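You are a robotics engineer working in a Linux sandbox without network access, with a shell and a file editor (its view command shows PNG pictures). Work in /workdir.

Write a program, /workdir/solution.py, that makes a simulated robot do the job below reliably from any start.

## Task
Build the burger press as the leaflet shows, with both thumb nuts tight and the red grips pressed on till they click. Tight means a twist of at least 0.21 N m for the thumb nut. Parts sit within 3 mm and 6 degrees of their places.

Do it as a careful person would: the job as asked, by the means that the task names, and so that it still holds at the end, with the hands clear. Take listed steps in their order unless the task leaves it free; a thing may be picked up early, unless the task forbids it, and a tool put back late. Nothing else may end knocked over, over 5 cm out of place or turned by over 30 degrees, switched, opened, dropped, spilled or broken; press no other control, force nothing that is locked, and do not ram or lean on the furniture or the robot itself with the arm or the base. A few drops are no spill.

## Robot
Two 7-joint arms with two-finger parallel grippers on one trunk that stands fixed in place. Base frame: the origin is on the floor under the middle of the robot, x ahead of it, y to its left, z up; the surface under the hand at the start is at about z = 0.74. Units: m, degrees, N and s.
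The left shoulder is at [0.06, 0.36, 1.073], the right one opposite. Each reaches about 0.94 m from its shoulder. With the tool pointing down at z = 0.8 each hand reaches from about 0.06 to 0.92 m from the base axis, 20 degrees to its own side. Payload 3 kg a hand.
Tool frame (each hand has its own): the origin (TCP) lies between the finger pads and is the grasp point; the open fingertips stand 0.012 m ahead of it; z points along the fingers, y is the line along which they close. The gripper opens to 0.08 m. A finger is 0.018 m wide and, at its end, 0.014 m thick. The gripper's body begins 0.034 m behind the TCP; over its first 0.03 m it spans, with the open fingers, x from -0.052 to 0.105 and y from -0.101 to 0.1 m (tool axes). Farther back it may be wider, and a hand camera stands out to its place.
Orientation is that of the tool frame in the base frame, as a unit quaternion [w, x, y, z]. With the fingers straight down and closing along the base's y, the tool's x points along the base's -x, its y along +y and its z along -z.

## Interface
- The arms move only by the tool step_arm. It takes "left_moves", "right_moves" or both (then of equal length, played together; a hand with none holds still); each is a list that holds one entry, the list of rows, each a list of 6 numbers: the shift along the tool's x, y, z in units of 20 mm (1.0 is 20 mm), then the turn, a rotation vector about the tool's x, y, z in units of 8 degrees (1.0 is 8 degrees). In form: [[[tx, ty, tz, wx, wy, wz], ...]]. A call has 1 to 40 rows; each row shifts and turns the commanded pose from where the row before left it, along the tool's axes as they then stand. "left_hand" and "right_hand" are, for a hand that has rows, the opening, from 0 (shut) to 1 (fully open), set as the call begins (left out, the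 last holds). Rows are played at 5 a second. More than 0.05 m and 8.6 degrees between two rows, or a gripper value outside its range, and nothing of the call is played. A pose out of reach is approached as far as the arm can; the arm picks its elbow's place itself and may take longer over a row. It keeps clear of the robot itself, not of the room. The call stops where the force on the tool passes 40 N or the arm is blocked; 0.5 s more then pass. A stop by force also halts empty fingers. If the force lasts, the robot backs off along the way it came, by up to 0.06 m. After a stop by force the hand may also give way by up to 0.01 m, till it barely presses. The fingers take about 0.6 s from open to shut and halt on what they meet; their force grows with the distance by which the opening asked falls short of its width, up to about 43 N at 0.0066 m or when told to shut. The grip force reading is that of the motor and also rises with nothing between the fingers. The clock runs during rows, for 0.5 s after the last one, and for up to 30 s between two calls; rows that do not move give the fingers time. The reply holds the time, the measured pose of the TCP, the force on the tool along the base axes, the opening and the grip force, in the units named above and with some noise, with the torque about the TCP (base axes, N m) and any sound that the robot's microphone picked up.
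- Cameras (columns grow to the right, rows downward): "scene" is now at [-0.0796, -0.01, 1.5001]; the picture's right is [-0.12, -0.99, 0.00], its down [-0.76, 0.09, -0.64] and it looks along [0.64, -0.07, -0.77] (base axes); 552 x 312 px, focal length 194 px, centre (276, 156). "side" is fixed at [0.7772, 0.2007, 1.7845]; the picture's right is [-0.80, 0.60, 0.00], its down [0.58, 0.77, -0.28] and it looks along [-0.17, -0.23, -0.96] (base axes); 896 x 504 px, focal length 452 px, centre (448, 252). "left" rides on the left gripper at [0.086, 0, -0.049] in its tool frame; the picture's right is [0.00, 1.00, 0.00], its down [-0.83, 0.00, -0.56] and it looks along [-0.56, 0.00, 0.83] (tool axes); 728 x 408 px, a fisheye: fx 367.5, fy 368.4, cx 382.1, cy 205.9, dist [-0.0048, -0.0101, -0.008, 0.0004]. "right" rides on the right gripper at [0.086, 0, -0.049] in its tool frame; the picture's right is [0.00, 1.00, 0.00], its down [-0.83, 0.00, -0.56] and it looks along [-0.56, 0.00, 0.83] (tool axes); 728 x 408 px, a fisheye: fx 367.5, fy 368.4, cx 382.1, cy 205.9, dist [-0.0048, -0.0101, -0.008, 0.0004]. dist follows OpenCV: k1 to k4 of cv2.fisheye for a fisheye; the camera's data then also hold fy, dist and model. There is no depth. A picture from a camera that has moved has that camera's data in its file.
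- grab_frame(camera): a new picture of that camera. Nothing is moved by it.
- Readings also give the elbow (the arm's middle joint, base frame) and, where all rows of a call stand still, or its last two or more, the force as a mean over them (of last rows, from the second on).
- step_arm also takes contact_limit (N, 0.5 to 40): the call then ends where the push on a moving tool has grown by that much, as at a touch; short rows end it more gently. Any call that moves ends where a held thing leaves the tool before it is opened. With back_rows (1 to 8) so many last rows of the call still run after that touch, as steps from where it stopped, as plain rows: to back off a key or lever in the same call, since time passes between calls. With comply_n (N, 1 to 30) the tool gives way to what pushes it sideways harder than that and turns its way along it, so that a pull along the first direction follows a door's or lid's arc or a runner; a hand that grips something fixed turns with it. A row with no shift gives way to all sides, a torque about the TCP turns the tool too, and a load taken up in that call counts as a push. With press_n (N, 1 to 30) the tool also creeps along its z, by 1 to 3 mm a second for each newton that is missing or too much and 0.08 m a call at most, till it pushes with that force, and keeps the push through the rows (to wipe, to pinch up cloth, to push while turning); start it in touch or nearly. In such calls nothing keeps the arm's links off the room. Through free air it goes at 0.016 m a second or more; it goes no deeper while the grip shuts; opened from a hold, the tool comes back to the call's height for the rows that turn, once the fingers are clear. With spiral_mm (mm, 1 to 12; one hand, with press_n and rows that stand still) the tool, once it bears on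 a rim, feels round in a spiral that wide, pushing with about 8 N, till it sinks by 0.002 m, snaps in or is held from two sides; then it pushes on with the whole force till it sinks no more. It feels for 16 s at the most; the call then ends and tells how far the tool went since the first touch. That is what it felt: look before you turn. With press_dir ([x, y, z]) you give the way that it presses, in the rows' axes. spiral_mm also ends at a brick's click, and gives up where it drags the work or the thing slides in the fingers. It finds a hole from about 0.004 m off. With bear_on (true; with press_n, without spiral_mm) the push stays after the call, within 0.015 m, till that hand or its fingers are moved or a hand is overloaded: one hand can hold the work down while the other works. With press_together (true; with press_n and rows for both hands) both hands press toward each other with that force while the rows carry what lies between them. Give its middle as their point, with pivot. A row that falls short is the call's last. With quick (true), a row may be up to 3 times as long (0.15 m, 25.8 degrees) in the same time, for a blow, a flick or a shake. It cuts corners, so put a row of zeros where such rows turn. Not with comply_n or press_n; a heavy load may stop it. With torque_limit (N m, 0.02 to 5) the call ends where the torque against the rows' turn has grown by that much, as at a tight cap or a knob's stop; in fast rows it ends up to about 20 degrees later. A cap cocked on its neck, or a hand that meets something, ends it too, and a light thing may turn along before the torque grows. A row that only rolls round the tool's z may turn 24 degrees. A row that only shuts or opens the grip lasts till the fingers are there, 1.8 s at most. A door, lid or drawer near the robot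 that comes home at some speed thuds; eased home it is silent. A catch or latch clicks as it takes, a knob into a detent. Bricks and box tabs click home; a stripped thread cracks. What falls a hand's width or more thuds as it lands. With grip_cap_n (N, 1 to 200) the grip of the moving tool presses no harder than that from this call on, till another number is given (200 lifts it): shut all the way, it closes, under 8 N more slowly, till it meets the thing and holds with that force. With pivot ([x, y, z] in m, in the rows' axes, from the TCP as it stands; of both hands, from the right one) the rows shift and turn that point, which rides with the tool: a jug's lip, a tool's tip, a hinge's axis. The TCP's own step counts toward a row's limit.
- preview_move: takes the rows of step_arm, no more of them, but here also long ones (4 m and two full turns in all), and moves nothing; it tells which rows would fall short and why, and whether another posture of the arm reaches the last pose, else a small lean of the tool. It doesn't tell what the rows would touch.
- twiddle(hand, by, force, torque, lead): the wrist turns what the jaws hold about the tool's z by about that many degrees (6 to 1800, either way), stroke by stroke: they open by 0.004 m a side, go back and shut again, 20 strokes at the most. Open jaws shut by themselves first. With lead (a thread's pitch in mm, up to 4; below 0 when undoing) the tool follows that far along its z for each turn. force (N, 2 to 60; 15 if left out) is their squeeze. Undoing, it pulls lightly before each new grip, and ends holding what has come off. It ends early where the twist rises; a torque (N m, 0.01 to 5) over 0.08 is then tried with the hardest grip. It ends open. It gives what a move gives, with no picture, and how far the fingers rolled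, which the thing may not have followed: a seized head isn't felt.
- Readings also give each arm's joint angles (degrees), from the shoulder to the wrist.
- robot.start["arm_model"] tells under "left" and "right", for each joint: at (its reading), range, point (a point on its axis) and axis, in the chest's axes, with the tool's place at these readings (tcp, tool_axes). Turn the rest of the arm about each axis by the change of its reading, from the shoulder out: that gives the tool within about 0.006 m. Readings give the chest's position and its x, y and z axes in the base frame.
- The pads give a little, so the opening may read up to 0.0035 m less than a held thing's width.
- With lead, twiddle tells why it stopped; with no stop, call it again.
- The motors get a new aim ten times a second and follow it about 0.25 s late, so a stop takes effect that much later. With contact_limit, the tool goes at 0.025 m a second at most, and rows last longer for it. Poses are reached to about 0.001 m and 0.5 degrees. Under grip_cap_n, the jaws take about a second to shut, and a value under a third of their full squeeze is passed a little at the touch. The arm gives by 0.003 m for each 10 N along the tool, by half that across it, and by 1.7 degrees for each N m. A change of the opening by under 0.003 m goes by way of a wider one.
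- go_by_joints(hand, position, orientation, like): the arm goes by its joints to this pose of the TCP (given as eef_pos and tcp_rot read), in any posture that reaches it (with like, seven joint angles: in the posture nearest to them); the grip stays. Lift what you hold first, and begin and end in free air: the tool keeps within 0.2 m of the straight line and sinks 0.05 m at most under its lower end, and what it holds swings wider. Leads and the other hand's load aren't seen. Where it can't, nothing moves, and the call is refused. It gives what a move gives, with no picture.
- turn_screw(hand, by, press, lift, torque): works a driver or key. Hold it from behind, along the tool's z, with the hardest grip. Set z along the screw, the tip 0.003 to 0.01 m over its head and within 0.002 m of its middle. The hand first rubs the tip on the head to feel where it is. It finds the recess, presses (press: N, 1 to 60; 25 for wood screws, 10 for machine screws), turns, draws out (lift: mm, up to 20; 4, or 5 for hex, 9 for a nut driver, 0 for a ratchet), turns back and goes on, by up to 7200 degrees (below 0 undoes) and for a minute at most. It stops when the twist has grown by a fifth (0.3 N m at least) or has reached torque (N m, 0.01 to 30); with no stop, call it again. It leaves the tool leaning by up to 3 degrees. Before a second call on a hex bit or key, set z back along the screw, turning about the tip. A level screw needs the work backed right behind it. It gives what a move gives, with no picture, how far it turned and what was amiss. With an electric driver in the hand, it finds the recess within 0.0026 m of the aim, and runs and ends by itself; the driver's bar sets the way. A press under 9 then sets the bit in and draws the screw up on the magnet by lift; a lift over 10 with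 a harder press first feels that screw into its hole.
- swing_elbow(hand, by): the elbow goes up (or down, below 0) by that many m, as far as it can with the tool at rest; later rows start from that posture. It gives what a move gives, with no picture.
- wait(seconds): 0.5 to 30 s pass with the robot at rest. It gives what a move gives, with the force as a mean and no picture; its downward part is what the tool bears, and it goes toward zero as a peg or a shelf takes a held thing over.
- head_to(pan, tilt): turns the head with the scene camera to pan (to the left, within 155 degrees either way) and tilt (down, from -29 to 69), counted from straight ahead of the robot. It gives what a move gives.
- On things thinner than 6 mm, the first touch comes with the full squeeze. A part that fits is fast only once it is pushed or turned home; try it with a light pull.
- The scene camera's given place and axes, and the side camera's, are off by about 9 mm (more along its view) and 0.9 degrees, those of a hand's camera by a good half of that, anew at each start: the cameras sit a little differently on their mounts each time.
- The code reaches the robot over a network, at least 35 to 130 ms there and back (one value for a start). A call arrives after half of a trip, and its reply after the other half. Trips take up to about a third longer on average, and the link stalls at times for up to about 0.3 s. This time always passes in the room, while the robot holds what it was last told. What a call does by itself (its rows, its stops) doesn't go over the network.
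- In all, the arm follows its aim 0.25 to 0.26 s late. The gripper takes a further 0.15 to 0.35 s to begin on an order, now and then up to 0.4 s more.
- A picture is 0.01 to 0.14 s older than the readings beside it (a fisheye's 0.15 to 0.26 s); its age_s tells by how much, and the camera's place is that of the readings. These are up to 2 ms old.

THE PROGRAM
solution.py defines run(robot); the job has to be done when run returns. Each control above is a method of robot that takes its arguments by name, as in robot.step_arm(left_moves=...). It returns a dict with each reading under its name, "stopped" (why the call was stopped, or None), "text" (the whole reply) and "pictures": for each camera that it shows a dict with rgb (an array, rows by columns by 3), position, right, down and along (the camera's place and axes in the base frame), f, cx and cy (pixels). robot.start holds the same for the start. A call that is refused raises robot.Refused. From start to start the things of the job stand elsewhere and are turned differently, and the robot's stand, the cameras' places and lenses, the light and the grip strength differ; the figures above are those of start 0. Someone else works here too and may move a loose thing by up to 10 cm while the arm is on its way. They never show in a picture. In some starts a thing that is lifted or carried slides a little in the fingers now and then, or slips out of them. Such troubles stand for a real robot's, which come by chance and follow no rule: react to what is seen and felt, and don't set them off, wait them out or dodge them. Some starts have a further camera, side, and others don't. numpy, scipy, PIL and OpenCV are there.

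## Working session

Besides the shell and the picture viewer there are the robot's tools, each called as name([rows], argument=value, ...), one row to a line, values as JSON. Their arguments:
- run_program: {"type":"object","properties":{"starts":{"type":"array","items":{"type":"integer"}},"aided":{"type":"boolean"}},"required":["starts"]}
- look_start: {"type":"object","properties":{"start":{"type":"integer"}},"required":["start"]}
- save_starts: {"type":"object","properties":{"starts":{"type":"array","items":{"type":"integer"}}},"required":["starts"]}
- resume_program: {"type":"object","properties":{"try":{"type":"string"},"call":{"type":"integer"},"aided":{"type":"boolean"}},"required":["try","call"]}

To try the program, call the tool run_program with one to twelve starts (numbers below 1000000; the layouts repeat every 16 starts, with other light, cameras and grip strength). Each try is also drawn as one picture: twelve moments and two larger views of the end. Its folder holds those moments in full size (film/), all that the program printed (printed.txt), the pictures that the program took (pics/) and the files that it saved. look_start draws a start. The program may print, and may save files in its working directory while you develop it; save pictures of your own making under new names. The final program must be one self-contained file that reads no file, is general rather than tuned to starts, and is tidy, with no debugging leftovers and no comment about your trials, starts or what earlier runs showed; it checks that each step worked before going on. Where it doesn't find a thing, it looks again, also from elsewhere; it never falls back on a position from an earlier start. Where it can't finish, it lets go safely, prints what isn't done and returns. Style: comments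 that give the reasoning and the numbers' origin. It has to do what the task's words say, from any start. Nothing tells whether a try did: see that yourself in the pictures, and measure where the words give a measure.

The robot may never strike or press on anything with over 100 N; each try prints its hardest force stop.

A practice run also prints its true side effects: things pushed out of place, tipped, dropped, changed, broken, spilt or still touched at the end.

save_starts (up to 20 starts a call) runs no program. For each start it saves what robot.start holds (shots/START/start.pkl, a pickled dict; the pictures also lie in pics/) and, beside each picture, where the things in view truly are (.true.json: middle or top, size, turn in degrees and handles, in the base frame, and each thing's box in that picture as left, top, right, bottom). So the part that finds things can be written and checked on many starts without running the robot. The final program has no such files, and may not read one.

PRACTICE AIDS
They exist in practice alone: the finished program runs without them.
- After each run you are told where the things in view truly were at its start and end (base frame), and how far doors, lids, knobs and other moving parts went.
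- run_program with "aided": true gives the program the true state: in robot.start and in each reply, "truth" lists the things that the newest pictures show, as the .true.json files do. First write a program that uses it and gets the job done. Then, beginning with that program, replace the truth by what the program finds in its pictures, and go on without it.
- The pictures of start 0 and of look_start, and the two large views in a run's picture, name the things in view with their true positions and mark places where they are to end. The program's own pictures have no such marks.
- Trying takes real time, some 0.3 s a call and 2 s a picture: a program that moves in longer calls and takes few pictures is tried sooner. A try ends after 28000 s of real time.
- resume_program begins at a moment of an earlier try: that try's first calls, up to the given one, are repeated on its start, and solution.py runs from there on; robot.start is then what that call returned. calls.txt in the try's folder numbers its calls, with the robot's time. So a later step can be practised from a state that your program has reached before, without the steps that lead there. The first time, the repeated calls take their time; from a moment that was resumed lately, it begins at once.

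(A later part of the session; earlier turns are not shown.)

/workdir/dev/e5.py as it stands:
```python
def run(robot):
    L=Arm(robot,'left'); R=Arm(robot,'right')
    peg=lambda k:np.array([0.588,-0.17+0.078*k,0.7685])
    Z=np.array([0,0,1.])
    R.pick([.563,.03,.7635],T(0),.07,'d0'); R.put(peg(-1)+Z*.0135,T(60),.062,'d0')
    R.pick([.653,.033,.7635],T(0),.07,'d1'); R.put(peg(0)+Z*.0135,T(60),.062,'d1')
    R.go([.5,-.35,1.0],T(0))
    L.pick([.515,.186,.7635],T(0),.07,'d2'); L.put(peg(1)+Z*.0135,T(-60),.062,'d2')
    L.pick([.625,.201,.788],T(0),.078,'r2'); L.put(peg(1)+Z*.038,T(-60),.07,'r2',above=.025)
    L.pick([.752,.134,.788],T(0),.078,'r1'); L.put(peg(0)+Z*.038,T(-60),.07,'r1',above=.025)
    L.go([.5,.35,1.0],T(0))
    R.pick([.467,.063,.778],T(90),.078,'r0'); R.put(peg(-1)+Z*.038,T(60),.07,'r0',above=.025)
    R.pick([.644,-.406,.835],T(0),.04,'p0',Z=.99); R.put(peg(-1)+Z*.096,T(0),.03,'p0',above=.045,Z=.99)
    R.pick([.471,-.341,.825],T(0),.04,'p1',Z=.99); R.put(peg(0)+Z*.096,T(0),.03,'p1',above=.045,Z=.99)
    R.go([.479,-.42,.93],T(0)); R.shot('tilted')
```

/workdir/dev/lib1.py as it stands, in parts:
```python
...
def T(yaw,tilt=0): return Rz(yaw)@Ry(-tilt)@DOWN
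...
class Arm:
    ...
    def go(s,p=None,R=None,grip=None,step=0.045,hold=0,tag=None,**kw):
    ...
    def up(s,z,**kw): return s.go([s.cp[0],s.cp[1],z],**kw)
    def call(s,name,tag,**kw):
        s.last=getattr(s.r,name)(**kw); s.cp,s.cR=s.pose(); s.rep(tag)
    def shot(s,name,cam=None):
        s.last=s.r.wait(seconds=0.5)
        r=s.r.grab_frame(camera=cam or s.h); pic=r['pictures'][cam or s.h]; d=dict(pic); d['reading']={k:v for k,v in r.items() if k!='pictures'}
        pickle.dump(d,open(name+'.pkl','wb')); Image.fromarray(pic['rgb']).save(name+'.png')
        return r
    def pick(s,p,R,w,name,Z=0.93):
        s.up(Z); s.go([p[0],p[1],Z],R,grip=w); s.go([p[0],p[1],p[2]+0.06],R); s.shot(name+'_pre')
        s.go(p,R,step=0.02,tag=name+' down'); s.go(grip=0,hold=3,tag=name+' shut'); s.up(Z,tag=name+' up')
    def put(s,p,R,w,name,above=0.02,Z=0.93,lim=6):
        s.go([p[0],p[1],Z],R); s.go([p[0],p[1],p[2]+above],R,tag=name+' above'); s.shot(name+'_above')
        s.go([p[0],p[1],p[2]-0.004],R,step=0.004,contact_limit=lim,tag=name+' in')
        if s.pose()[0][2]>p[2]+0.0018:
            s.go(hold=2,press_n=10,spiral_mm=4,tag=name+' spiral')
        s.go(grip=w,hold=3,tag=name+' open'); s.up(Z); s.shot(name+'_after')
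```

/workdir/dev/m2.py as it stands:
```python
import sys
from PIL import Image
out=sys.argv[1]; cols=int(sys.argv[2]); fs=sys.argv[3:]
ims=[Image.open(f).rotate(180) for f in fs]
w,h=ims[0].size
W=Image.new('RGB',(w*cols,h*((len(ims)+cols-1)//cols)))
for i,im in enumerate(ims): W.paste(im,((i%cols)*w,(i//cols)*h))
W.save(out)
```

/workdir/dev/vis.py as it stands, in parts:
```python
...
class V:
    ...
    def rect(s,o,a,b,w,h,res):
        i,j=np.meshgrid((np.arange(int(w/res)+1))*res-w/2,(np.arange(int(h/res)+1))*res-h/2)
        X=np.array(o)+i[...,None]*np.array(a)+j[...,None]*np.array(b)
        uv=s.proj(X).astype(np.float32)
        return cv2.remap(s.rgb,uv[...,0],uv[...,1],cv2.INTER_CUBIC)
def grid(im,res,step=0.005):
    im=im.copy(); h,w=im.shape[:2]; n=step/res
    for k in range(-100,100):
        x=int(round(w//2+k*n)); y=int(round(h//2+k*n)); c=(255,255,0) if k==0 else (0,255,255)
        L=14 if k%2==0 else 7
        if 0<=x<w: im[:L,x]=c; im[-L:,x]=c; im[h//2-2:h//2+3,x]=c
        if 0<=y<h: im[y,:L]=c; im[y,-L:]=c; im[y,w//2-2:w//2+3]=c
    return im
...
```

run_program(starts=[1], aided=true)

```text
start 1: the program ran to its end; ended at 187 s after 143 calls; force stops 2, the hardest at 40 N; side effects: none; picture: runs/006_start1/film.png
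truly, at the start (base frame, m): press base middle [0.588, -0.17, 0.815], turned -90.0 degrees; mould disc middle [0.563, 0.03, 0.755], turned -90.0 degrees; mould ring middle [0.467, 0.063, 0.76], turned 32.0 degrees; plunger middle [0.471, -0.341, 0.787], turned -154.0 degrees; mould disc middle [0.653, 0.033, 0.755], turned -90.0 degrees; mould ring middle [0.625, 0.201, 0.77], turned 118.0 degrees; plunger middle [0.479, -0.483, 0.791], turned -78.0 degrees; mould disc middle [0.515, 0.186, 0.755], turned -162.0 degrees; mould ring middle [0.752, 0.134, 0.77], turned -90.0 degrees; plunger middle [0.644, -0.406, 0.796], turned 159.0 degrees; bridge bar middle [0.768, -0.17, 0.756], turned -89.0 degrees; spacer tube middle [0.78, 0.21, 0.785], turned -162.0 degrees; spacer tube middle [0.725, 0.062, 0.785], turned -170.0 degrees; palm grip middle [0.403, -0.543, 0.757], turned 29.0 degrees; palm grip middle [0.66, -0.563, 0.766], turned 4.0 degrees; palm grip middle [0.768, -0.451, 0.766], turned -173.0 degrees
truly, at the end (base frame, m): press base middle [0.587, -0.17, 0.815], turned -90.0 degrees; mould disc middle [0.563, 0.03, 0.755], turned -90.0 degrees; mould ring middle [0.589, -0.248, 0.789], turned 2.0 degrees; plunger middle [0.588, -0.17, 0.826], turned -150.0 degrees; mould disc middle [0.587, -0.17, 0.774], turned -29.0 degrees; mould ring middle [0.587, -0.092, 0.789], turned 59.0 degrees; plunger middle [0.479, -0.483, 0.791], turned -78.0 degrees; mould disc middle [0.587, -0.092, 0.774], turned 138.0 degrees; mould ring middle [0.588, -0.17, 0.789], turned -150.0 degrees; plunger middle [0.589, -0.247, 0.82], turned 159.0 degrees; bridge bar middle [0.768, -0.17, 0.756], turned -89.0 degrees; spacer tube middle [0.78, 0.21, 0.785], turned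 -162.0 degrees; spacer tube middle [0.725, 0.062, 0.785], turned -170.0 degrees; palm grip middle [0.403, -0.543, 0.757], turned 29.0 degrees; palm grip middle [0.66, -0.563, 0.766], turned 4.0 degrees; palm grip middle [0.768, -0.451, 0.766], turned -173.0 degrees
```

```bash
cd /workdir; R=$(ls -d runs/006*); grep -v -e ' down ' -e ' up ' $R/log.txt | sed 's/ M \[[^]]*\]//' | cut -c1-330; python3 dev/m2.py view/a.png 2 $R/{d0_above,d2_after,r2_above,r0_after,p1_above,tilted}.png
```

```text
d0 shut 8.4 [0.5641 0.0302 0.8015] [ 0.3 -0.3 -0.1] F [0.2, 0.4, -0.3] w 0.0002 29.1 j7 44.2 stops so far: 1, the hardest at 40 N
d0 above 12.8 [ 0.5894 -0.2476  0.803 ] [1.4 0.4 1. ] F [0.8, 0.3, 0.9] w 0.0002 29.8 j7 -41.3 stops so far: 1, the hardest at 40 N
d0 in 15.9 [ 0.5875 -0.2486  0.7866] [-0.5 -0.6  8.6] F [-0.1, 0.6, 0.1] w 0.0002 29.3 j7 -40.8 stops so far: 1, the hardest at 40 N | stopped in row 7 (right hand): the force on the tool changed by as much as was asked; the commanded pose now lies on the row's line, as far along as the tool got
d0 spiral 20.2 [ 0.5865 -0.2464  0.7864] [-1.   2.2 -0.2] F [-0.1, 0.4, -0.3] w 0.0002 0.2 j7 -40.3 the right tool went since the first touch: [-0.0011, 0.002, 0.0001] | stops so far: 2, the hardest at 40 N | stopped in row 3 (right hand): the force on the tool passed its limit at 40 N (the readings are from after the stop); the
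d0 open 22.4 [ 0.5868 -0.2462  0.7865] [0.3 0.2 0.1] F [-0.3, 0.8, -0.3] w 0.0615 0.0 j7 -40.3 stops so far: 2, the hardest at 40 N
d1 shut 33.3 [0.6532 0.0329 0.7639] [ 0.1 -0.1  0.3] F [-0.1, 0.8, 1.7] w 0.052 42.8 j7 38.1 stops so far: 2, the hardest at 40 N
d1 above 38.0 [ 0.5872 -0.17    0.8015] [-0.8  0.  -0.5] F [-0.1, 1.0, 0.1] w 0.052 43.0 j7 -32.0 stops so far: 2, the hardest at 40 N
d1 in 41.2 [ 0.5879 -0.1695  0.7829] [-0.1  0.5  4.9] F [-0.5, 0.2, -0.3] w 0.052 43.1 j7 -31.4 stops so far: 2, the hardest at 40 N | stopped in row 6 (right hand): the force on the tool changed by as much as was asked; the commanded pose now lies on the row's line, as far along as the tool got
d1 open 42.9 [ 0.5879 -0.1695  0.7829] [0. 0. 0.] F [0.1, -0.5, -0.2] w 0.0619 0.1 j7 -31.4 stops so far: 2, the hardest at 40 N
d2 shut 55.5 [0.5147 0.1864 0.7641] [-0.1  0.2  0.5] F [0.8, -0.2, 0.3] w 0.0514 43.6 j7 27.1 stops so far: 2, the hardest at 40 N
d2 above 60.1 [ 0.5884 -0.092   0.8028] [0.4 0.  0.8] F [-0.1, -0.4, 0.5] w 0.0514 43.1 j7 -9.4 stops so far: 2, the hardest at 40 N
d2 in 63.2 [ 0.5884 -0.0923  0.786 ] [ 0.4 -0.3  8. ] F [0.2, 0.4, -0.3] w 0.0514 42.9 j7 -9.2 stops so far: 2, the hardest at 40 N | stopped in row 7 (left hand): the force on the tool changed by as much as was asked; the commanded pose now lies on the row's line, as far along as the tool got
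d2 spiral 70.9 [ 0.5864 -0.0917  0.7831] [-2.   0.6 -2.9] F [-0.2, -0.5, 1.1] w 0.0514 43.0 j7 -8.3 the left tool went since the first touch: [-0.0021, 0.0006, -0.0026] | stops so far: 2, the hardest at 40 N | stopped in row 3 (left hand): it sank and bears again, or is held from two sides; the commanded pose is now the measured
d2 open 72.6 [ 0.5865 -0.0916  0.7831] [0.1 0.1 0. ] F [0.1, 0.4, -0.1] w 0.0615 0.0 j7 -8.3 stops so far: 2, the hardest at 40 N
r2 shut 83.4 [0.6248 0.2005 0.7881] [ 0.  -0.3  0.1] F [-0.6, 0.0, 2.8] w 0.0581 43.5 j7 19.2 stops so far: 2, the hardest at 40 N
r2 above 88.1 [ 0.5901 -0.0921  0.8322] [ 2.1 -0.1  0.7] F [0.2, -0.7, -0.4] w 0.0581 42.8 j7 -10.1 stops so far: 2, the hardest at 40 N
r2 in 91.4 [ 0.5878 -0.0926  0.8081] [-0.2 -0.6  5.6] F [-0.8, 0.9, 0.3] w 0.0581 43.7 j7 -9.7 stops so far: 2, the hardest at 40 N | stopped in row 8 (left hand): the force on the tool changed by as much as was asked; the commanded pose now lies on the row's line, as far along as the tool got
r2 open 93.6 [ 0.5885 -0.0928  0.8084] [ 0.7 -0.2  0.3] F [-0.5, -0.2, -0.4] w 0.0706 0.1 j7 -9.7 stops so far: 2, the hardest at 40 N
r1 shut 104.1 [0.7519 0.1343 0.7881] [-0.1  0.2  0. ] F [-0.7, 0.0, 0.7] w 0.0588 43.0 j7 20.5 stops so far: 2, the hardest at 40 N
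r1 above 108.9 [ 0.5886 -0.1696  0.8316] [0.6 0.4 0.1] F [0.2, 0.6, -1.8] w 0.0588 43.3 j7 -7.4 stops so far: 2, the hardest at 40 N
r1 in 112.6 [ 0.5881 -0.1699  0.807 ] [0.1 0.1 4.5] F [0.1, -0.4, -0.3] w 0.0588 42.8 j7 -7.2 stops so far: 2, the hardest at 40 N | stopped in row 8 (left hand): the force on the tool changed by as much as was asked; the commanded pose now lies on the row's line, as far along as the tool got
r1 open 114.1 [ 0.588  -0.1699  0.807 ] [-0.1  0.   0. ] F [0.1, 0.2, -0.2] w 0.0694 0.1 j7 -7.2 stops so far: 2, the hardest at 40 N
r0 shut 128.8 [0.467  0.0637 0.7778] [ 0.1  0.4 -0.3] F [-0.1, 0.0, -0.1] w 0.0579 42.9 j7 -28.2 stops so far: 2, the hardest at 40 N
r0 above 133.5 [ 0.5879 -0.2482  0.8322] [-0.1 -0.2  0.7] F [-0.2, 0.0, -0.4] w 0.0578 42.7 j7 -41.7 stops so far: 2, the hardest at 40 N
r0 in 137.0 [ 0.5879 -0.2475  0.8067] [-0.1  0.5  4.2] F [0.6, -0.3, -0.9] w 0.0578 43.2 j7 -40.7 stops so far: 2, the hardest at 40 N | stopped in row 8 (right hand): the force on the tool changed by as much as was asked; the commanded pose now lies on the row's line, as far along as the tool got
r0 open 138.6 [ 0.5877 -0.2487  0.8068] [-0.2 -1.2  0.1] F [-0.2, 0.3, 0.1] w 0.0698 0.1 j7 -40.8 stops so far: 2, the hardest at 40 N
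p0 shut 149.6 [ 0.6437 -0.4066  0.8359] [-0.2 -0.4  0.8] F [1.0, 0.3, 0.8] w 0.0112 43.1 j7 -3.0 stops so far: 2, the hardest at 40 N
p0 above 153.3 [ 0.5888 -0.2486  0.9101] [ 0.8 -0.6  0.6] F [-0.3, -0.3, -1.0] w 0.0111 43.2 j7 14.6 stops so far: 2, the hardest at 40 N
p0 in 157.7 [ 0.5883 -0.2483  0.8602] [ 0.3 -0.3 -0.3] F [-0.2, -0.1, -1.6] w 0.0112 43.0 j7 15.3 stops so far: 2, the hardest at 40 N
p0 open 159.5 [ 0.5884 -0.2483  0.8602] [ 0.3 -0.2 -0.2] F [-0.1, 0.2, 0.4] w 0.0304 0.1 j7 15.3 stops so far: 2, the hardest at 40 N
p1 shut 170.9 [ 0.47   -0.3413  0.8259] [-0.8 -0.2  0.5] F [-0.2, 0.2, 0.8] w 0.0112 42.7 j7 4.5 stops so far: 2, the hardest at 40 N
p1 above 174.8 [ 0.5888 -0.1701  0.9101] [ 0.8 -0.1  0.6] F [-0.2, 0.1, -0.6] w 0.0112 42.8 j7 23.7 stops so far: 2, the hardest at 40 N
p1 in 179.3 [ 0.5882 -0.1695  0.8663] [0.2 0.5 5.8] F [-0.4, 0.8, -0.6] w 0.0112 43.3 j7 25.2 stops so far: 2, the hardest at 40 N | stopped in row 13 (right hand): the force on the tool changed by as much as was asked; the commanded pose now lies on the row's line, as far along as the tool got
p1 open 181.1 [ 0.5882 -0.1694  0.8663] [0.  0.1 0. ] F [0.4, -0.1, 0.0] w 0.0305 0.1 j7 25.1 stops so far: 2, the hardest at 40 N
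```

View /workdir/view/a.png

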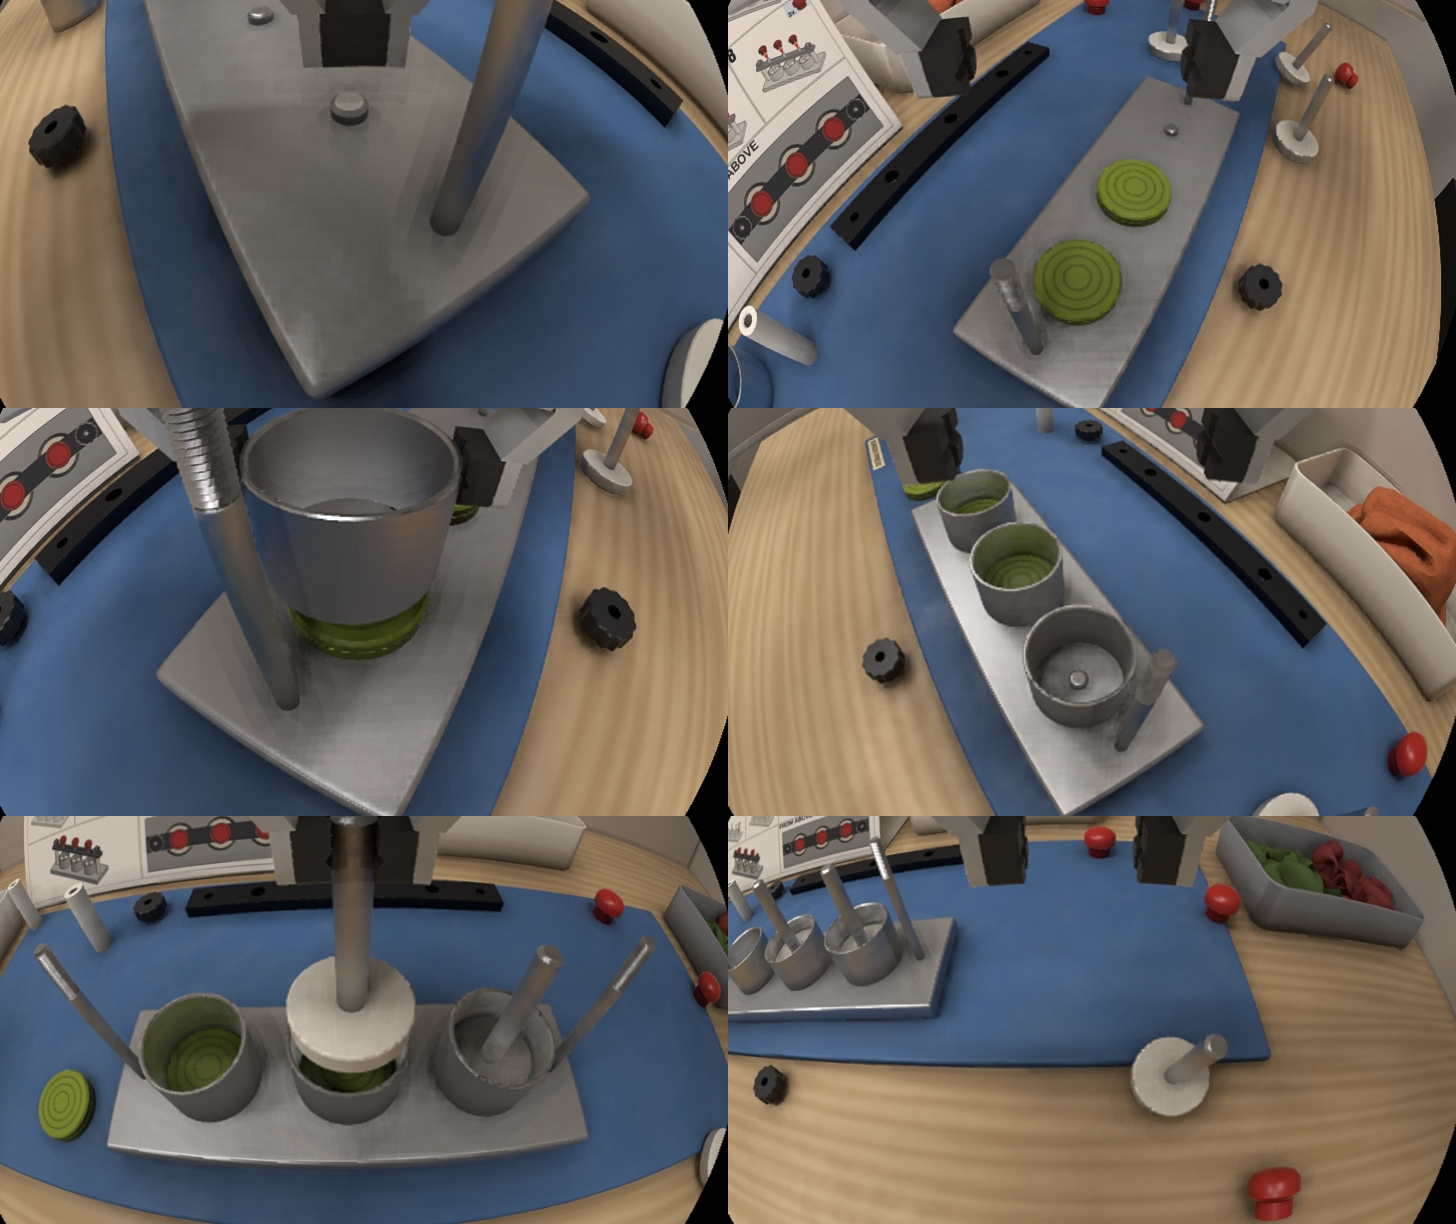

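```bash
cd /workdir; python3 - <<'E'
import sys; sys.path.insert(0,'dev')
from vis import *
mr=np.r_[np.array([2.26,-2.94,1.81])/1000,np.radians([.34,-.05,.58])]
ml=np.r_[np.array([.99,1.46,-1.28])/1000,np.radians([-.39,.11,-.28])]
res=.0002
top=lambda v,o,w=.08:grid(v.rect(o,[0,-1,0],[-1,0,0],w,.08,res),res)
im=np.hstack([top(V('runs/005_start1/cr1.pkl',mr),[.48,-.165,.758]),top(V('runs/005_start1/cr0.pkl',mr),[.48,-.165,.758]),top(V('runs/005_start1/cl7.pkl',ml),[.765,.01,.768]),top(V('runs/006_start1/d1_pre.pkl',mr),[.765,.01,.768])])
Image.fromarray((255*(im/255.)**0.65).astype(np.uint8)).save('view/b.png')
E
```

```text
(no output)
```

View /workdir/view/b.png

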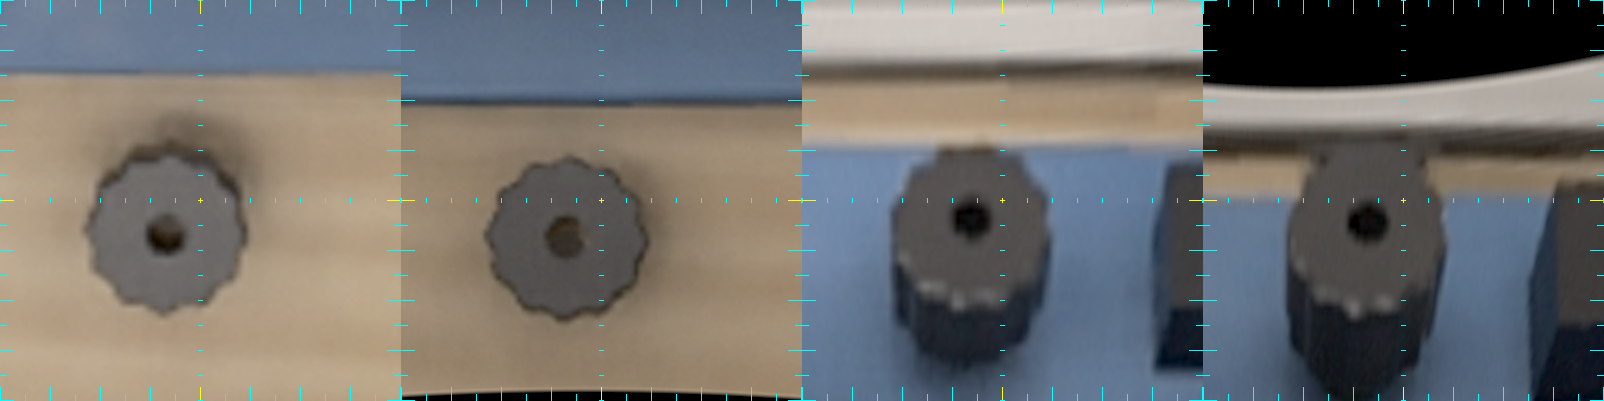

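```bash
cd /workdir; cat > dev/e6.py <<'E'
def run(robot):
    L=Arm(robot,'left'); R=Arm(robot,'right')
    peg=lambda k:np.array([0.5877,-0.17+0.078*k,0.769])
    post=lambda k:np.array([0.5877,-0.17+0.125*k,0.769])
    Z=np.array([0,0,1.])
    R.pick([.563,.03,.7635],T(60),.07,'d0'); R.put(peg(-1)+Z*.0135,T(60),.062,'d0')
    R.pick([.653,.033,.7635],T(0),.07,'d1'); R.put(peg(0)+Z*.0135,T(60),.062,'d1')
    R.go([.5,-.35,1.0],T(0))
    L.pick([.515,.186,.7635],T(0),.07,'d2'); L.put(peg(1)+Z*.0135,T(-60),.062,'d2')
    L.pick([.625,.201,.788],T(0),.078,'r2'); L.put(peg(1)+Z*.038,T(-60),.07,'r2',above=.025)
    L.pick([.752,.134,.788],T(0),.078,'r1'); L.put(peg(0)+Z*.038,T(-60),.07,'r1',above=.025)
    L.go([.5,.35,1.0],T(0))
    R.pick([.467,.063,.778],T(90),.078,'r0'); R.put(peg(-1)+Z*.038,T(60),.07,'r0',above=.025)
    R.pick([.644,-.406,.835],T(0),.04,'p0',Z=.99); R.put(peg(-1)+Z*.096,T(0),.03,'p0',above=.045,Z=.99)
    R.pick([.471,-.341,.825],T(0),.04,'p1',Z=.99); R.put(peg(0)+Z*.096,T(0),.03,'p1',above=.045,Z=.99)
    R.pick([.479-.0385*.259,-.483,.791+.0385*.966],T(0,15),.04,'p2',Z=.99); R.put(peg(1)+Z*.096,T(0),.03,'p2',above=.045,Z=.99)
    R.pick([.725,.062,.818],T(0),.045,'t0',Z=.98); R.put(post(-1)+Z*.082,T(60),.03,'t0',above=.11,Z=.98)
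    R.go([.5,-.35,1.0],T(0))
    L.pick([.78,.21,.818],T(0),.045,'t1',Z=.98); L.put(post(1)+Z*.082,T(-60),.03,'t1',above=.11,Z=.98)
    L.go([.5,.35,1.0],T(0))
    R.pick([.768,-.17,.7635],T(91),.05,'b'); R.put(peg(0)+Z*.0835,T(90),.045,'b',above=.05)
    R.pick([.4728,-.158,.756],T(0),.05,'n0'); R.go(post(-1)+Z*.161,T(0)); R.go(post(-1)+Z*.14); R.shot('n0_above')
    R.go(post(-1)+Z*.115,step=.003,contact_limit=3,tag='n0 touch'); R.shot('n0_touch')
    R.call('twiddle','tw',hand='right',by=720,force=15,torque=0.25,lead=1.25); R.shot('n0_tw')
E
cat dev/lib1.py dev/e6.py > solution.py
```

```text
(no output)
```

run_program(starts=[1], aided=true)

```text
start 1: the program ran to its end; ended at 320 s after 226 calls; force stops 0; side effects: press base is still touched; picture: runs/007_start1/film.png
truly, at the start (base frame, m): press base middle [0.588, -0.17, 0.815], turned -90.0 degrees; mould disc middle [0.563, 0.03, 0.755], turned -90.0 degrees; mould ring middle [0.467, 0.063, 0.76], turned 32.0 degrees; plunger middle [0.471, -0.341, 0.787], turned -154.0 degrees; mould disc middle [0.653, 0.033, 0.755], turned -90.0 degrees; mould ring middle [0.625, 0.201, 0.77], turned 118.0 degrees; plunger middle [0.479, -0.483, 0.791], turned -78.0 degrees; mould disc middle [0.515, 0.186, 0.755], turned -162.0 degrees; mould ring middle [0.752, 0.134, 0.77], turned -90.0 degrees; plunger middle [0.644, -0.406, 0.796], turned 159.0 degrees; bridge bar middle [0.768, -0.17, 0.756], turned -89.0 degrees; spacer tube middle [0.78, 0.21, 0.785], turned -162.0 degrees; spacer tube middle [0.725, 0.062, 0.785], turned -170.0 degrees; palm grip middle [0.403, -0.543, 0.757], turned 29.0 degrees; palm grip middle [0.66, -0.563, 0.766], turned 4.0 degrees; palm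 grip middle [0.768, -0.451, 0.766], turned -173.0 degrees
truly, at the end (base frame, m): press base middle [0.588, -0.17, 0.815], turned -90.0 degrees; mould disc middle [0.588, -0.248, 0.774], turned -90.0 degrees; mould ring middle [0.589, -0.248, 0.789], turned 2.0 degrees; plunger middle [0.588, -0.17, 0.826], turned -154.0 degrees; mould disc middle [0.588, -0.17, 0.774], turned -30.0 degrees; mould ring middle [0.588, -0.092, 0.789], turned 58.0 degrees; plunger middle [0.588, -0.092, 0.826], turned -78.0 degrees; mould disc middle [0.588, -0.092, 0.774], turned 138.0 degrees; mould ring middle [0.588, -0.17, 0.789], turned -150.0 degrees; plunger middle [0.588, -0.248, 0.826], turned 159.0 degrees; bridge bar middle [0.588, -0.169, 0.845], turned -90.0 degrees; spacer tube middle [0.588, -0.045, 0.804], turned 143.0 degrees; spacer tube middle [0.588, -0.295, 0.804], turned -109.0 degrees; palm grip middle [0.403, -0.543, 0.757], turned 29.0 degrees; palm grip middle [0.66, -0.563, 0.766], turned 4.0 degrees; palm grip middle [0.768, -0.451, 0.766], turned -173.0 degrees
```

```bash
cd /workdir; R=$(ls -d runs/007*); grep -e ' in ' -e spiral -e 'stopped' -e ^tw -e 'b ' -e ^n0 $R/log.txt | sed 's/ M \[[^]]*\]//; s/the force on the tool changed by.*/CONTACT/' | cut -c1-530; tail -8 $R/calls.txt; python3 dev/m2.py view/a.png 2 $R/{t0_above,t1_after,b_above,b_after,n0_above,n0_tw}.png
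```

```text
d0 in 16.8 [ 0.5876 -0.2478  0.7822] [-0.1  0.2  3.7] F [0.0, 0.2, 0.9] w 0.052 42.2 j7 -41.1 stopped in row 7 (right hand): CONTACT
d1 in 37.2 [ 0.5884 -0.17    0.7822] [0.7 0.  3.7] F [-0.1, -0.6, -0.1] w 0.052 43.3 j7 -31.6 stopped in row 6 (right hand): CONTACT
d2 in 60.2 [ 0.5883 -0.0922  0.7824] [ 0.6 -0.2  3.9] F [-0.8, -0.6, 0.2] w 0.0517 43.0 j7 -9.3 stopped in row 7 (left hand): CONTACT
r2 in 81.1 [ 0.5885 -0.0922  0.8069] [ 0.8 -0.2  3.9] F [-0.5, -0.2, -0.7] w 0.0584 43.2 j7 -9.8 stopped in row 8 (left hand): CONTACT
r1 in 102.1 [ 0.5885 -0.1705  0.8069] [ 0.8 -0.5  3.9] F [0.1, 1.0, -0.3] w 0.0585 43.3 j7 -7.1 stopped in row 8 (left hand): CONTACT
r0 in 127.6 [ 0.5881 -0.2478  0.8067] [0.4 0.2 3.7] F [0.2, -0.1, -1.9] w 0.058 43.0 j7 -40.2 stopped in row 8 (right hand): CONTACT
p0 in 148.2 [ 0.588  -0.2481  0.8659] [ 0.3 -0.1  4.9] F [0.5, -0.1, 0.5] w 0.0111 42.8 j7 15.8 stopped in row 13 (right hand): CONTACT
p1 in 169.6 [ 0.5885 -0.1695  0.8661] [0.8 0.5 5.1] F [0.9, -0.7, -0.4] w 0.0112 42.9 j7 25.2 stopped in row 13 (right hand): CONTACT
p2 in 193.3 [ 0.5882 -0.0923  0.864 ] [ 0.5 -0.3  3. ] F [-0.1, -1.0, 0.4] w 0.0115 42.9 j7 31.5 stopped in row 13 (right hand): CONTACT
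t0 in 218.5 [ 0.5872 -0.2948  0.8481] [-0.5  0.2  1.1] F [2.5, -0.5, 2.0] w 0.0187 43.0 j7 -48.5 
t1 in 245.8 [ 0.5885 -0.0452  0.8472] [ 0.8 -0.2  0.2] F [-0.7, -0.7, -0.8] w 0.0179 43.3 j7 -13.6 
b down 259.9 [ 0.7685 -0.1702  0.7634] [ 0.5 -0.2 -0.1] F [1.0, 0.7, -0.1] w 0.0499 0.0 j7 -65.0 
b shut 261.7 [ 0.7682 -0.1705  0.7636] [ 0.  -0.4  0.1] F [0.5, 0.6, -0.1] w 0.0299 42.7 j7 -65.3 
b up 263.2 [ 0.7693 -0.171   0.9297] [ 1.1 -0.8 -0.3] F [-0.7, 0.6, -3.7] w 0.0299 42.5 j7 -67.3 
b above 267.0 [ 0.5882 -0.1701  0.9028] [ 0.5 -0.1  0.3] F [0.6, -0.4, -3.2] w 0.0299 43.5 j7 -61.6 
b in 271.8 [ 0.5885 -0.1706  0.8527] [ 0.8 -0.6  4.2] F [-0.3, 0.2, -1.8] w 0.0299 42.4 j7 -57.5 stopped in row 14 (right hand): CONTACT
b open 273.6 [ 0.5875 -0.1704  0.8525] [-1.   0.2 -0.2] F [0.5, -0.4, 1.1] w 0.0448 0.2 j7 -57.5 
n0 down 283.1 [ 0.4725 -0.1581  0.7563] [-0.3 -0.1  0.3] F [-0.6, 0.2, -0.4] w 0.0499 0.2 j7 44.7 
n0 shut 284.9 [ 0.4724 -0.1578  0.7563] [-0.3  0.2  0.2] F [-0.7, -0.7, -0.6] w 0.0308 43.1 j7 44.4 
n0 up 286.2 [ 0.4721 -0.1589  0.9314] [-0.5 -0.9  1.4] F [0.3, 0.1, 0.2] w 0.0308 42.9 j7 24.1 
n0 touch 292.9 [ 0.5881 -0.295   0.8959] [ 0.4  0.  11.9] F [0.8, 0.3, -0.5] w 0.0308 43.0 j7 12.4 stopped in row 7 (right hand): CONTACT
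tw 318.9 [ 0.5881 -0.2945  0.8934]  F [0.2, 0.6, -0.4] w 0.0001 21.4 j7 -75.2 fingers rolled: 90.0 | strokes: 2 | stopped: the grip shut on nothing
219 290.8 s wait
220 290.9 s grab_frame
221 292.9 s step_arm
222 294.0 s wait
223 294.0 s grab_frame
224 318.9 s twiddle
225 319.9 s wait
226 320.0 s grab_frame
```

View /workdir/view/a.png

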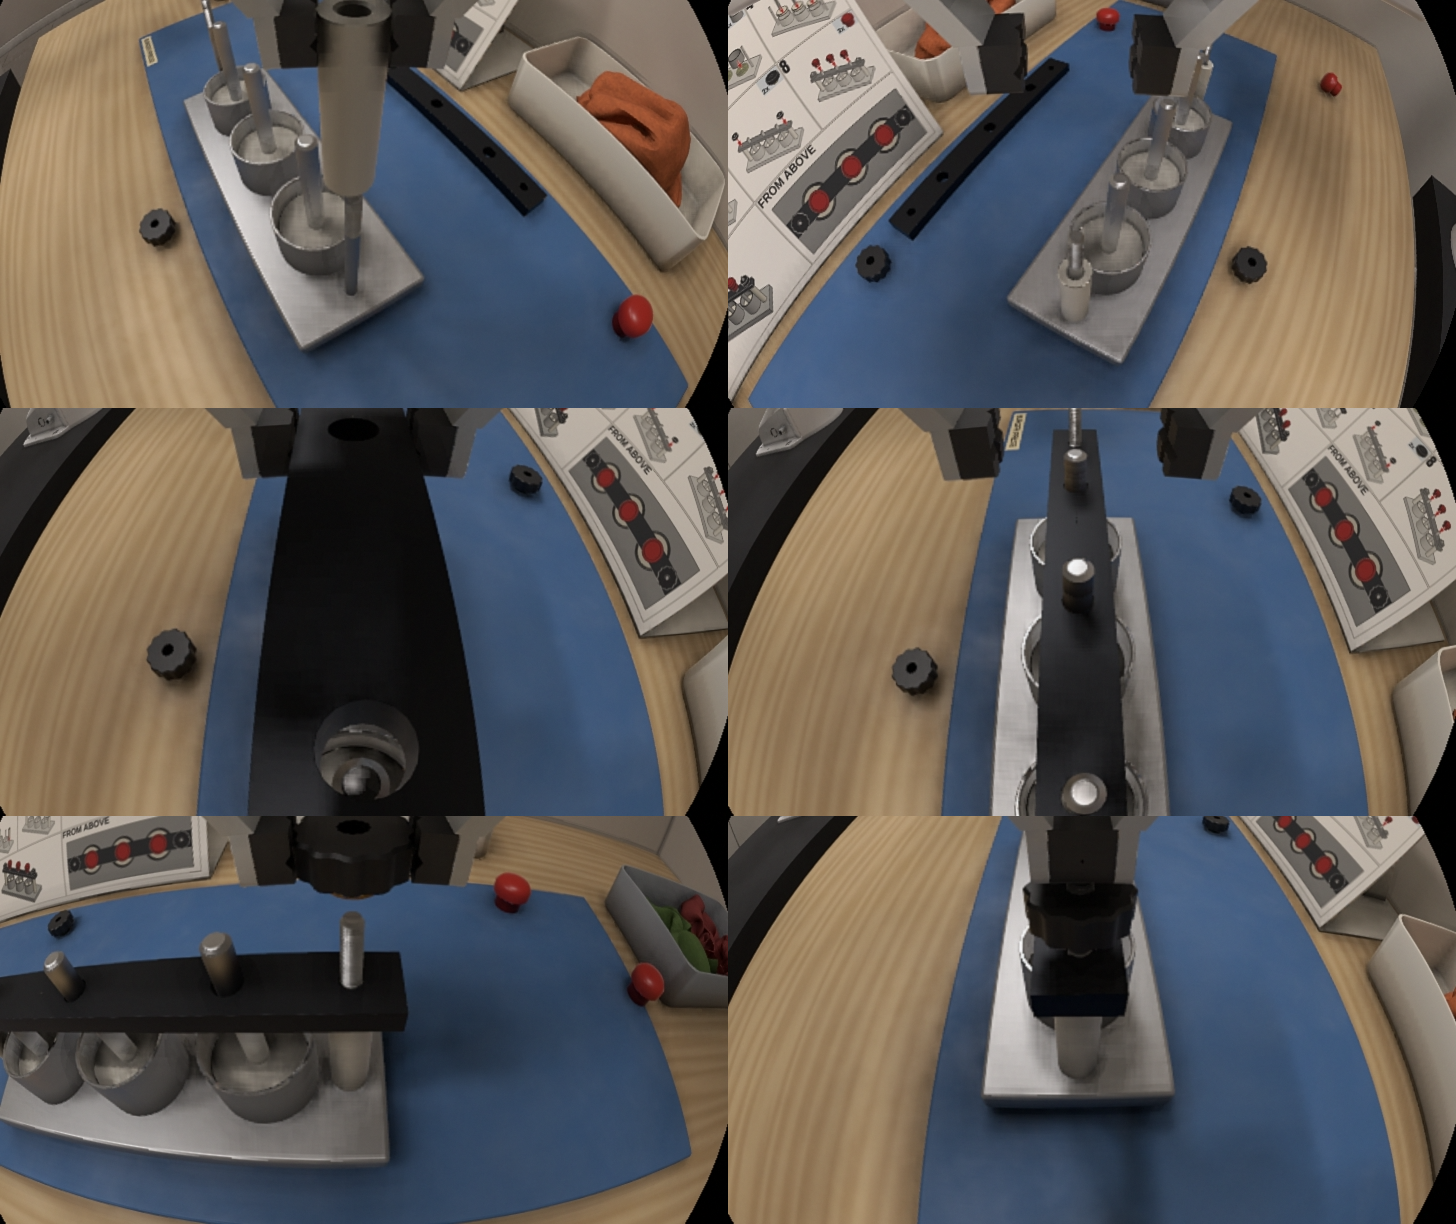

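```bash
cd /workdir; cat > dev/e7.py <<'E'
def run(robot):
    L=Arm(robot,'left'); R=Arm(robot,'right')
    peg=lambda k:np.array([0.5877,-0.17+0.078*k,0.769])
    post=lambda k:np.array([0.5877,-0.17+0.125*k,0.769])
    Z=np.array([0,0,1.])
    R.go(hold=2,press_n=8,spiral_mm=3,tag='spiral'); R.shot('a')
    R.go(R.cp-Z*.03,step=.003,contact_limit=4,tag='n0 touch'); R.shot('b')
    for i in range(3):
        R.call('twiddle','tw',hand='right',by=1080,force=15,torque=0.28,lead=1.25); R.shot(f'tw{i}')
        if 'tight' in R.last['text'] or 'twist' in R.last['text']: break
    R.go(grip=.05,hold=2); R.up(.96); R.shot('c')
    R.pick([.66,-.563,.774],T(0),.055,'g0',Z=.96); R.go(peg(0)+Z*.19,T(90)); R.go(peg(0)+Z*.14); R.shot('g_above')
    R.go(peg(0)+Z*.11,step=.003,contact_limit=4,tag='g touch'); R.shot('g_touch')
    for f in(8,15,25,35):
        R.go(peg(0)+Z*.10,step=.002,contact_limit=f,tag=f'g push {f}')
    R.go(R.cp+Z*.004,step=.002,tag='pull')
    R.shot('g_done')
    R.go(grip=.05,hold=2); R.up(.96); R.shot('d')
E
cat dev/lib1.py dev/e7.py > solution.py
```

```text
(no output)
```

resume_program(try="007_start1", call=221, aided=true)

```text
start 1: the program ran to its end; ended at 537 s after 45 calls; force stops 0; side effects: none; picture: runs/008_start1/film.png
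truly, at the start (base frame, m): press base middle [0.588, -0.17, 0.815], turned -90.0 degrees; mould disc middle [0.563, 0.03, 0.755], turned -90.0 degrees; mould ring middle [0.467, 0.063, 0.76], turned 32.0 degrees; plunger middle [0.471, -0.341, 0.787], turned -154.0 degrees; mould disc middle [0.653, 0.033, 0.755], turned -90.0 degrees; mould ring middle [0.625, 0.201, 0.77], turned 118.0 degrees; plunger middle [0.479, -0.483, 0.791], turned -78.0 degrees; mould disc middle [0.515, 0.186, 0.755], turned -162.0 degrees; mould ring middle [0.752, 0.134, 0.77], turned -90.0 degrees; plunger middle [0.644, -0.406, 0.796], turned 159.0 degrees; bridge bar middle [0.768, -0.17, 0.756], turned -89.0 degrees; spacer tube middle [0.78, 0.21, 0.785], turned -162.0 degrees; spacer tube middle [0.725, 0.062, 0.785], turned -170.0 degrees; palm grip middle [0.403, -0.543, 0.757], turned 29.0 degrees; palm grip middle [0.66, -0.563, 0.766], turned 4.0 degrees; palm grip middle [0.768, -0.451, 0.766], turned -173.0 degrees
truly, at the end (base frame, m): press base middle [0.587, -0.171, 0.815], turned -91.0 degrees; mould disc middle [0.586, -0.249, 0.774], turned -91.0 degrees; mould ring middle [0.587, -0.25, 0.789], turned 1.0 degrees; plunger middle [0.587, -0.172, 0.826], turned -155.0 degrees; mould disc middle [0.587, -0.171, 0.774], turned -30.0 degrees; mould ring middle [0.588, -0.094, 0.789], turned 57.0 degrees; plunger middle [0.588, -0.093, 0.826], turned -79.0 degrees; mould disc middle [0.588, -0.094, 0.774], turned 137.0 degrees; mould ring middle [0.587, -0.171, 0.789], turned -151.0 degrees; plunger middle [0.586, -0.249, 0.826], turned 159.0 degrees; bridge bar middle [0.587, -0.171, 0.845], turned -91.0 degrees; spacer tube middle [0.589, -0.046, 0.804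], turned 142.0 degrees; spacer tube middle [0.585, -0.296, 0.804], turned -110.0 degrees; palm grip middle [0.403, -0.543, 0.757], turned 29.0 degrees; palm grip middle [0.587, -0.172, 0.877], turned 98.0 degrees; palm grip middle [0.768, -0.451, 0.766], turned -173.0 degrees
```

```bash
cd /workdir; R=$(ls -d runs/008*); cat $R/log.txt | sed 's/the force on the tool changed by.*/CONTACT/' | cut -c1-630; python3 dev/m2.py view/a.png 2 $R/{b,tw0,c,g_above,g_done,d}.png
```

```text
spiral 311.3 [ 0.5853 -0.2958  0.8748] [ -2.8  -1.  -21.1] F [3.1, -5.6, 8.6] M [-0.04, -0.01, -0.02] w 0.0309 42.7 j7 13.5 the right tool went since the first touch: [-0.0021, -0.001, -0.0002]
n0 touch 313.5 [ 0.5853 -0.2958  0.8748] [ 0.  0. 30.] F [0.3, 0.4, -0.1] M [0.03, 0.05, 0.03] w 0.0309 42.6 j7 13.5 stopped in row 2 (right hand): CONTACT
tw 382.9 [ 0.586  -0.2964  0.8701]  F [0.5, 0.4, -0.3] M [0.0, 0.01, 0.0] w 0.0485 0.1 j7 97.0 fingers rolled: 990.0 | strokes: 7
tw 455.0 [ 0.5854 -0.2962  0.8682]  F [0.8, -0.1, -0.2] M [0.0, -0.03, 0.02] w 0.0489 0.0 j7 118.8 fingers rolled: 940.0 | strokes: 6
tw 498.2 [ 0.5851 -0.2964  0.8677]  F [0.0, -0.1, 0.6] M [0.0, 0.04, 0.03] w 0.0477 0.0 j7 67.6 fingers rolled: 293.0 | strokes: 4 | stopped: the twist at the wrist rose to the torque asked for
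g0 down 510.6 [ 0.6634 -0.5643  0.7924] [ 3.4 -1.3 18.4] F [-9.6, 2.4, 35.2] M [-1.47, 0.15, -0.43] w 0.0546 0.0 j7 -31.8 
g0 shut 512.4 [ 0.6617 -0.5621  0.7788] [ -1.7   2.2 -13.6] F [-1.8, 0.9, 11.1] M [-0.05, 0.08, -0.04] w 0.0347 43.0 j7 -34.3 
g0 up 514.0 [ 0.6605 -0.563   0.9552] [-1.2 -0.9 -4.8] F [0.0, 0.4, -0.7] M [-0.01, -0.02, 0.01] w 0.0347 43.1 j7 -28.2 
g touch 521.5 [ 0.5879 -0.1696  0.8898] [ 0.2  0.4 10.8] F [0.0, -0.3, 0.0] M [-0.04, -0.03, 0.01] w 0.0347 43.4 j7 -73.3 heard: snap | stopped in row 9 (right hand): CONTACT
g push 8 524.1 [ 0.5873 -0.1702  0.8898] [-0.4 -0.2 20.8] F [-1.1, -0.2, 0.7] M [0.01, -0.03, 0.0] w 0.0347 42.8 j7 -73.3 stopped in row 4 (right hand): CONTACT
g push 15 525.7 [ 0.5876 -0.1701  0.8901] [-0.1 -0.1 21.1] F [-0.5, -0.4, 0.8] M [0.0, -0.01, -0.03] w 0.0347 43.3 j7 -73.2 stopped in row 5 (right hand): CONTACT
g push 25 527.8 [ 0.5876 -0.17    0.89  ] [-0.1  0.  21. ] F [-0.1, 0.1, 3.7] M [-0.01, 0.03, -0.01] w 0.0347 42.4 j7 -73.1 stopped in row 8 (right hand): CONTACT
g push 35 530.5 [ 0.588  -0.17    0.8886] [ 0.3  0.  19.6] F [-4.3, 0.0, 6.3] M [-0.05, 0.08, 0.0] w 0.0347 42.5 j7 -73.1 stopped in row 11 (right hand): CONTACT
pull 531.7 [ 0.588  -0.1697  0.8898] [ 0.   0.3 -2.8] F [-3.3, -0.3, -1.8] M [-0.03, 0.1, 0.01] w 0.0347 42.3 j7 -73.1 
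```

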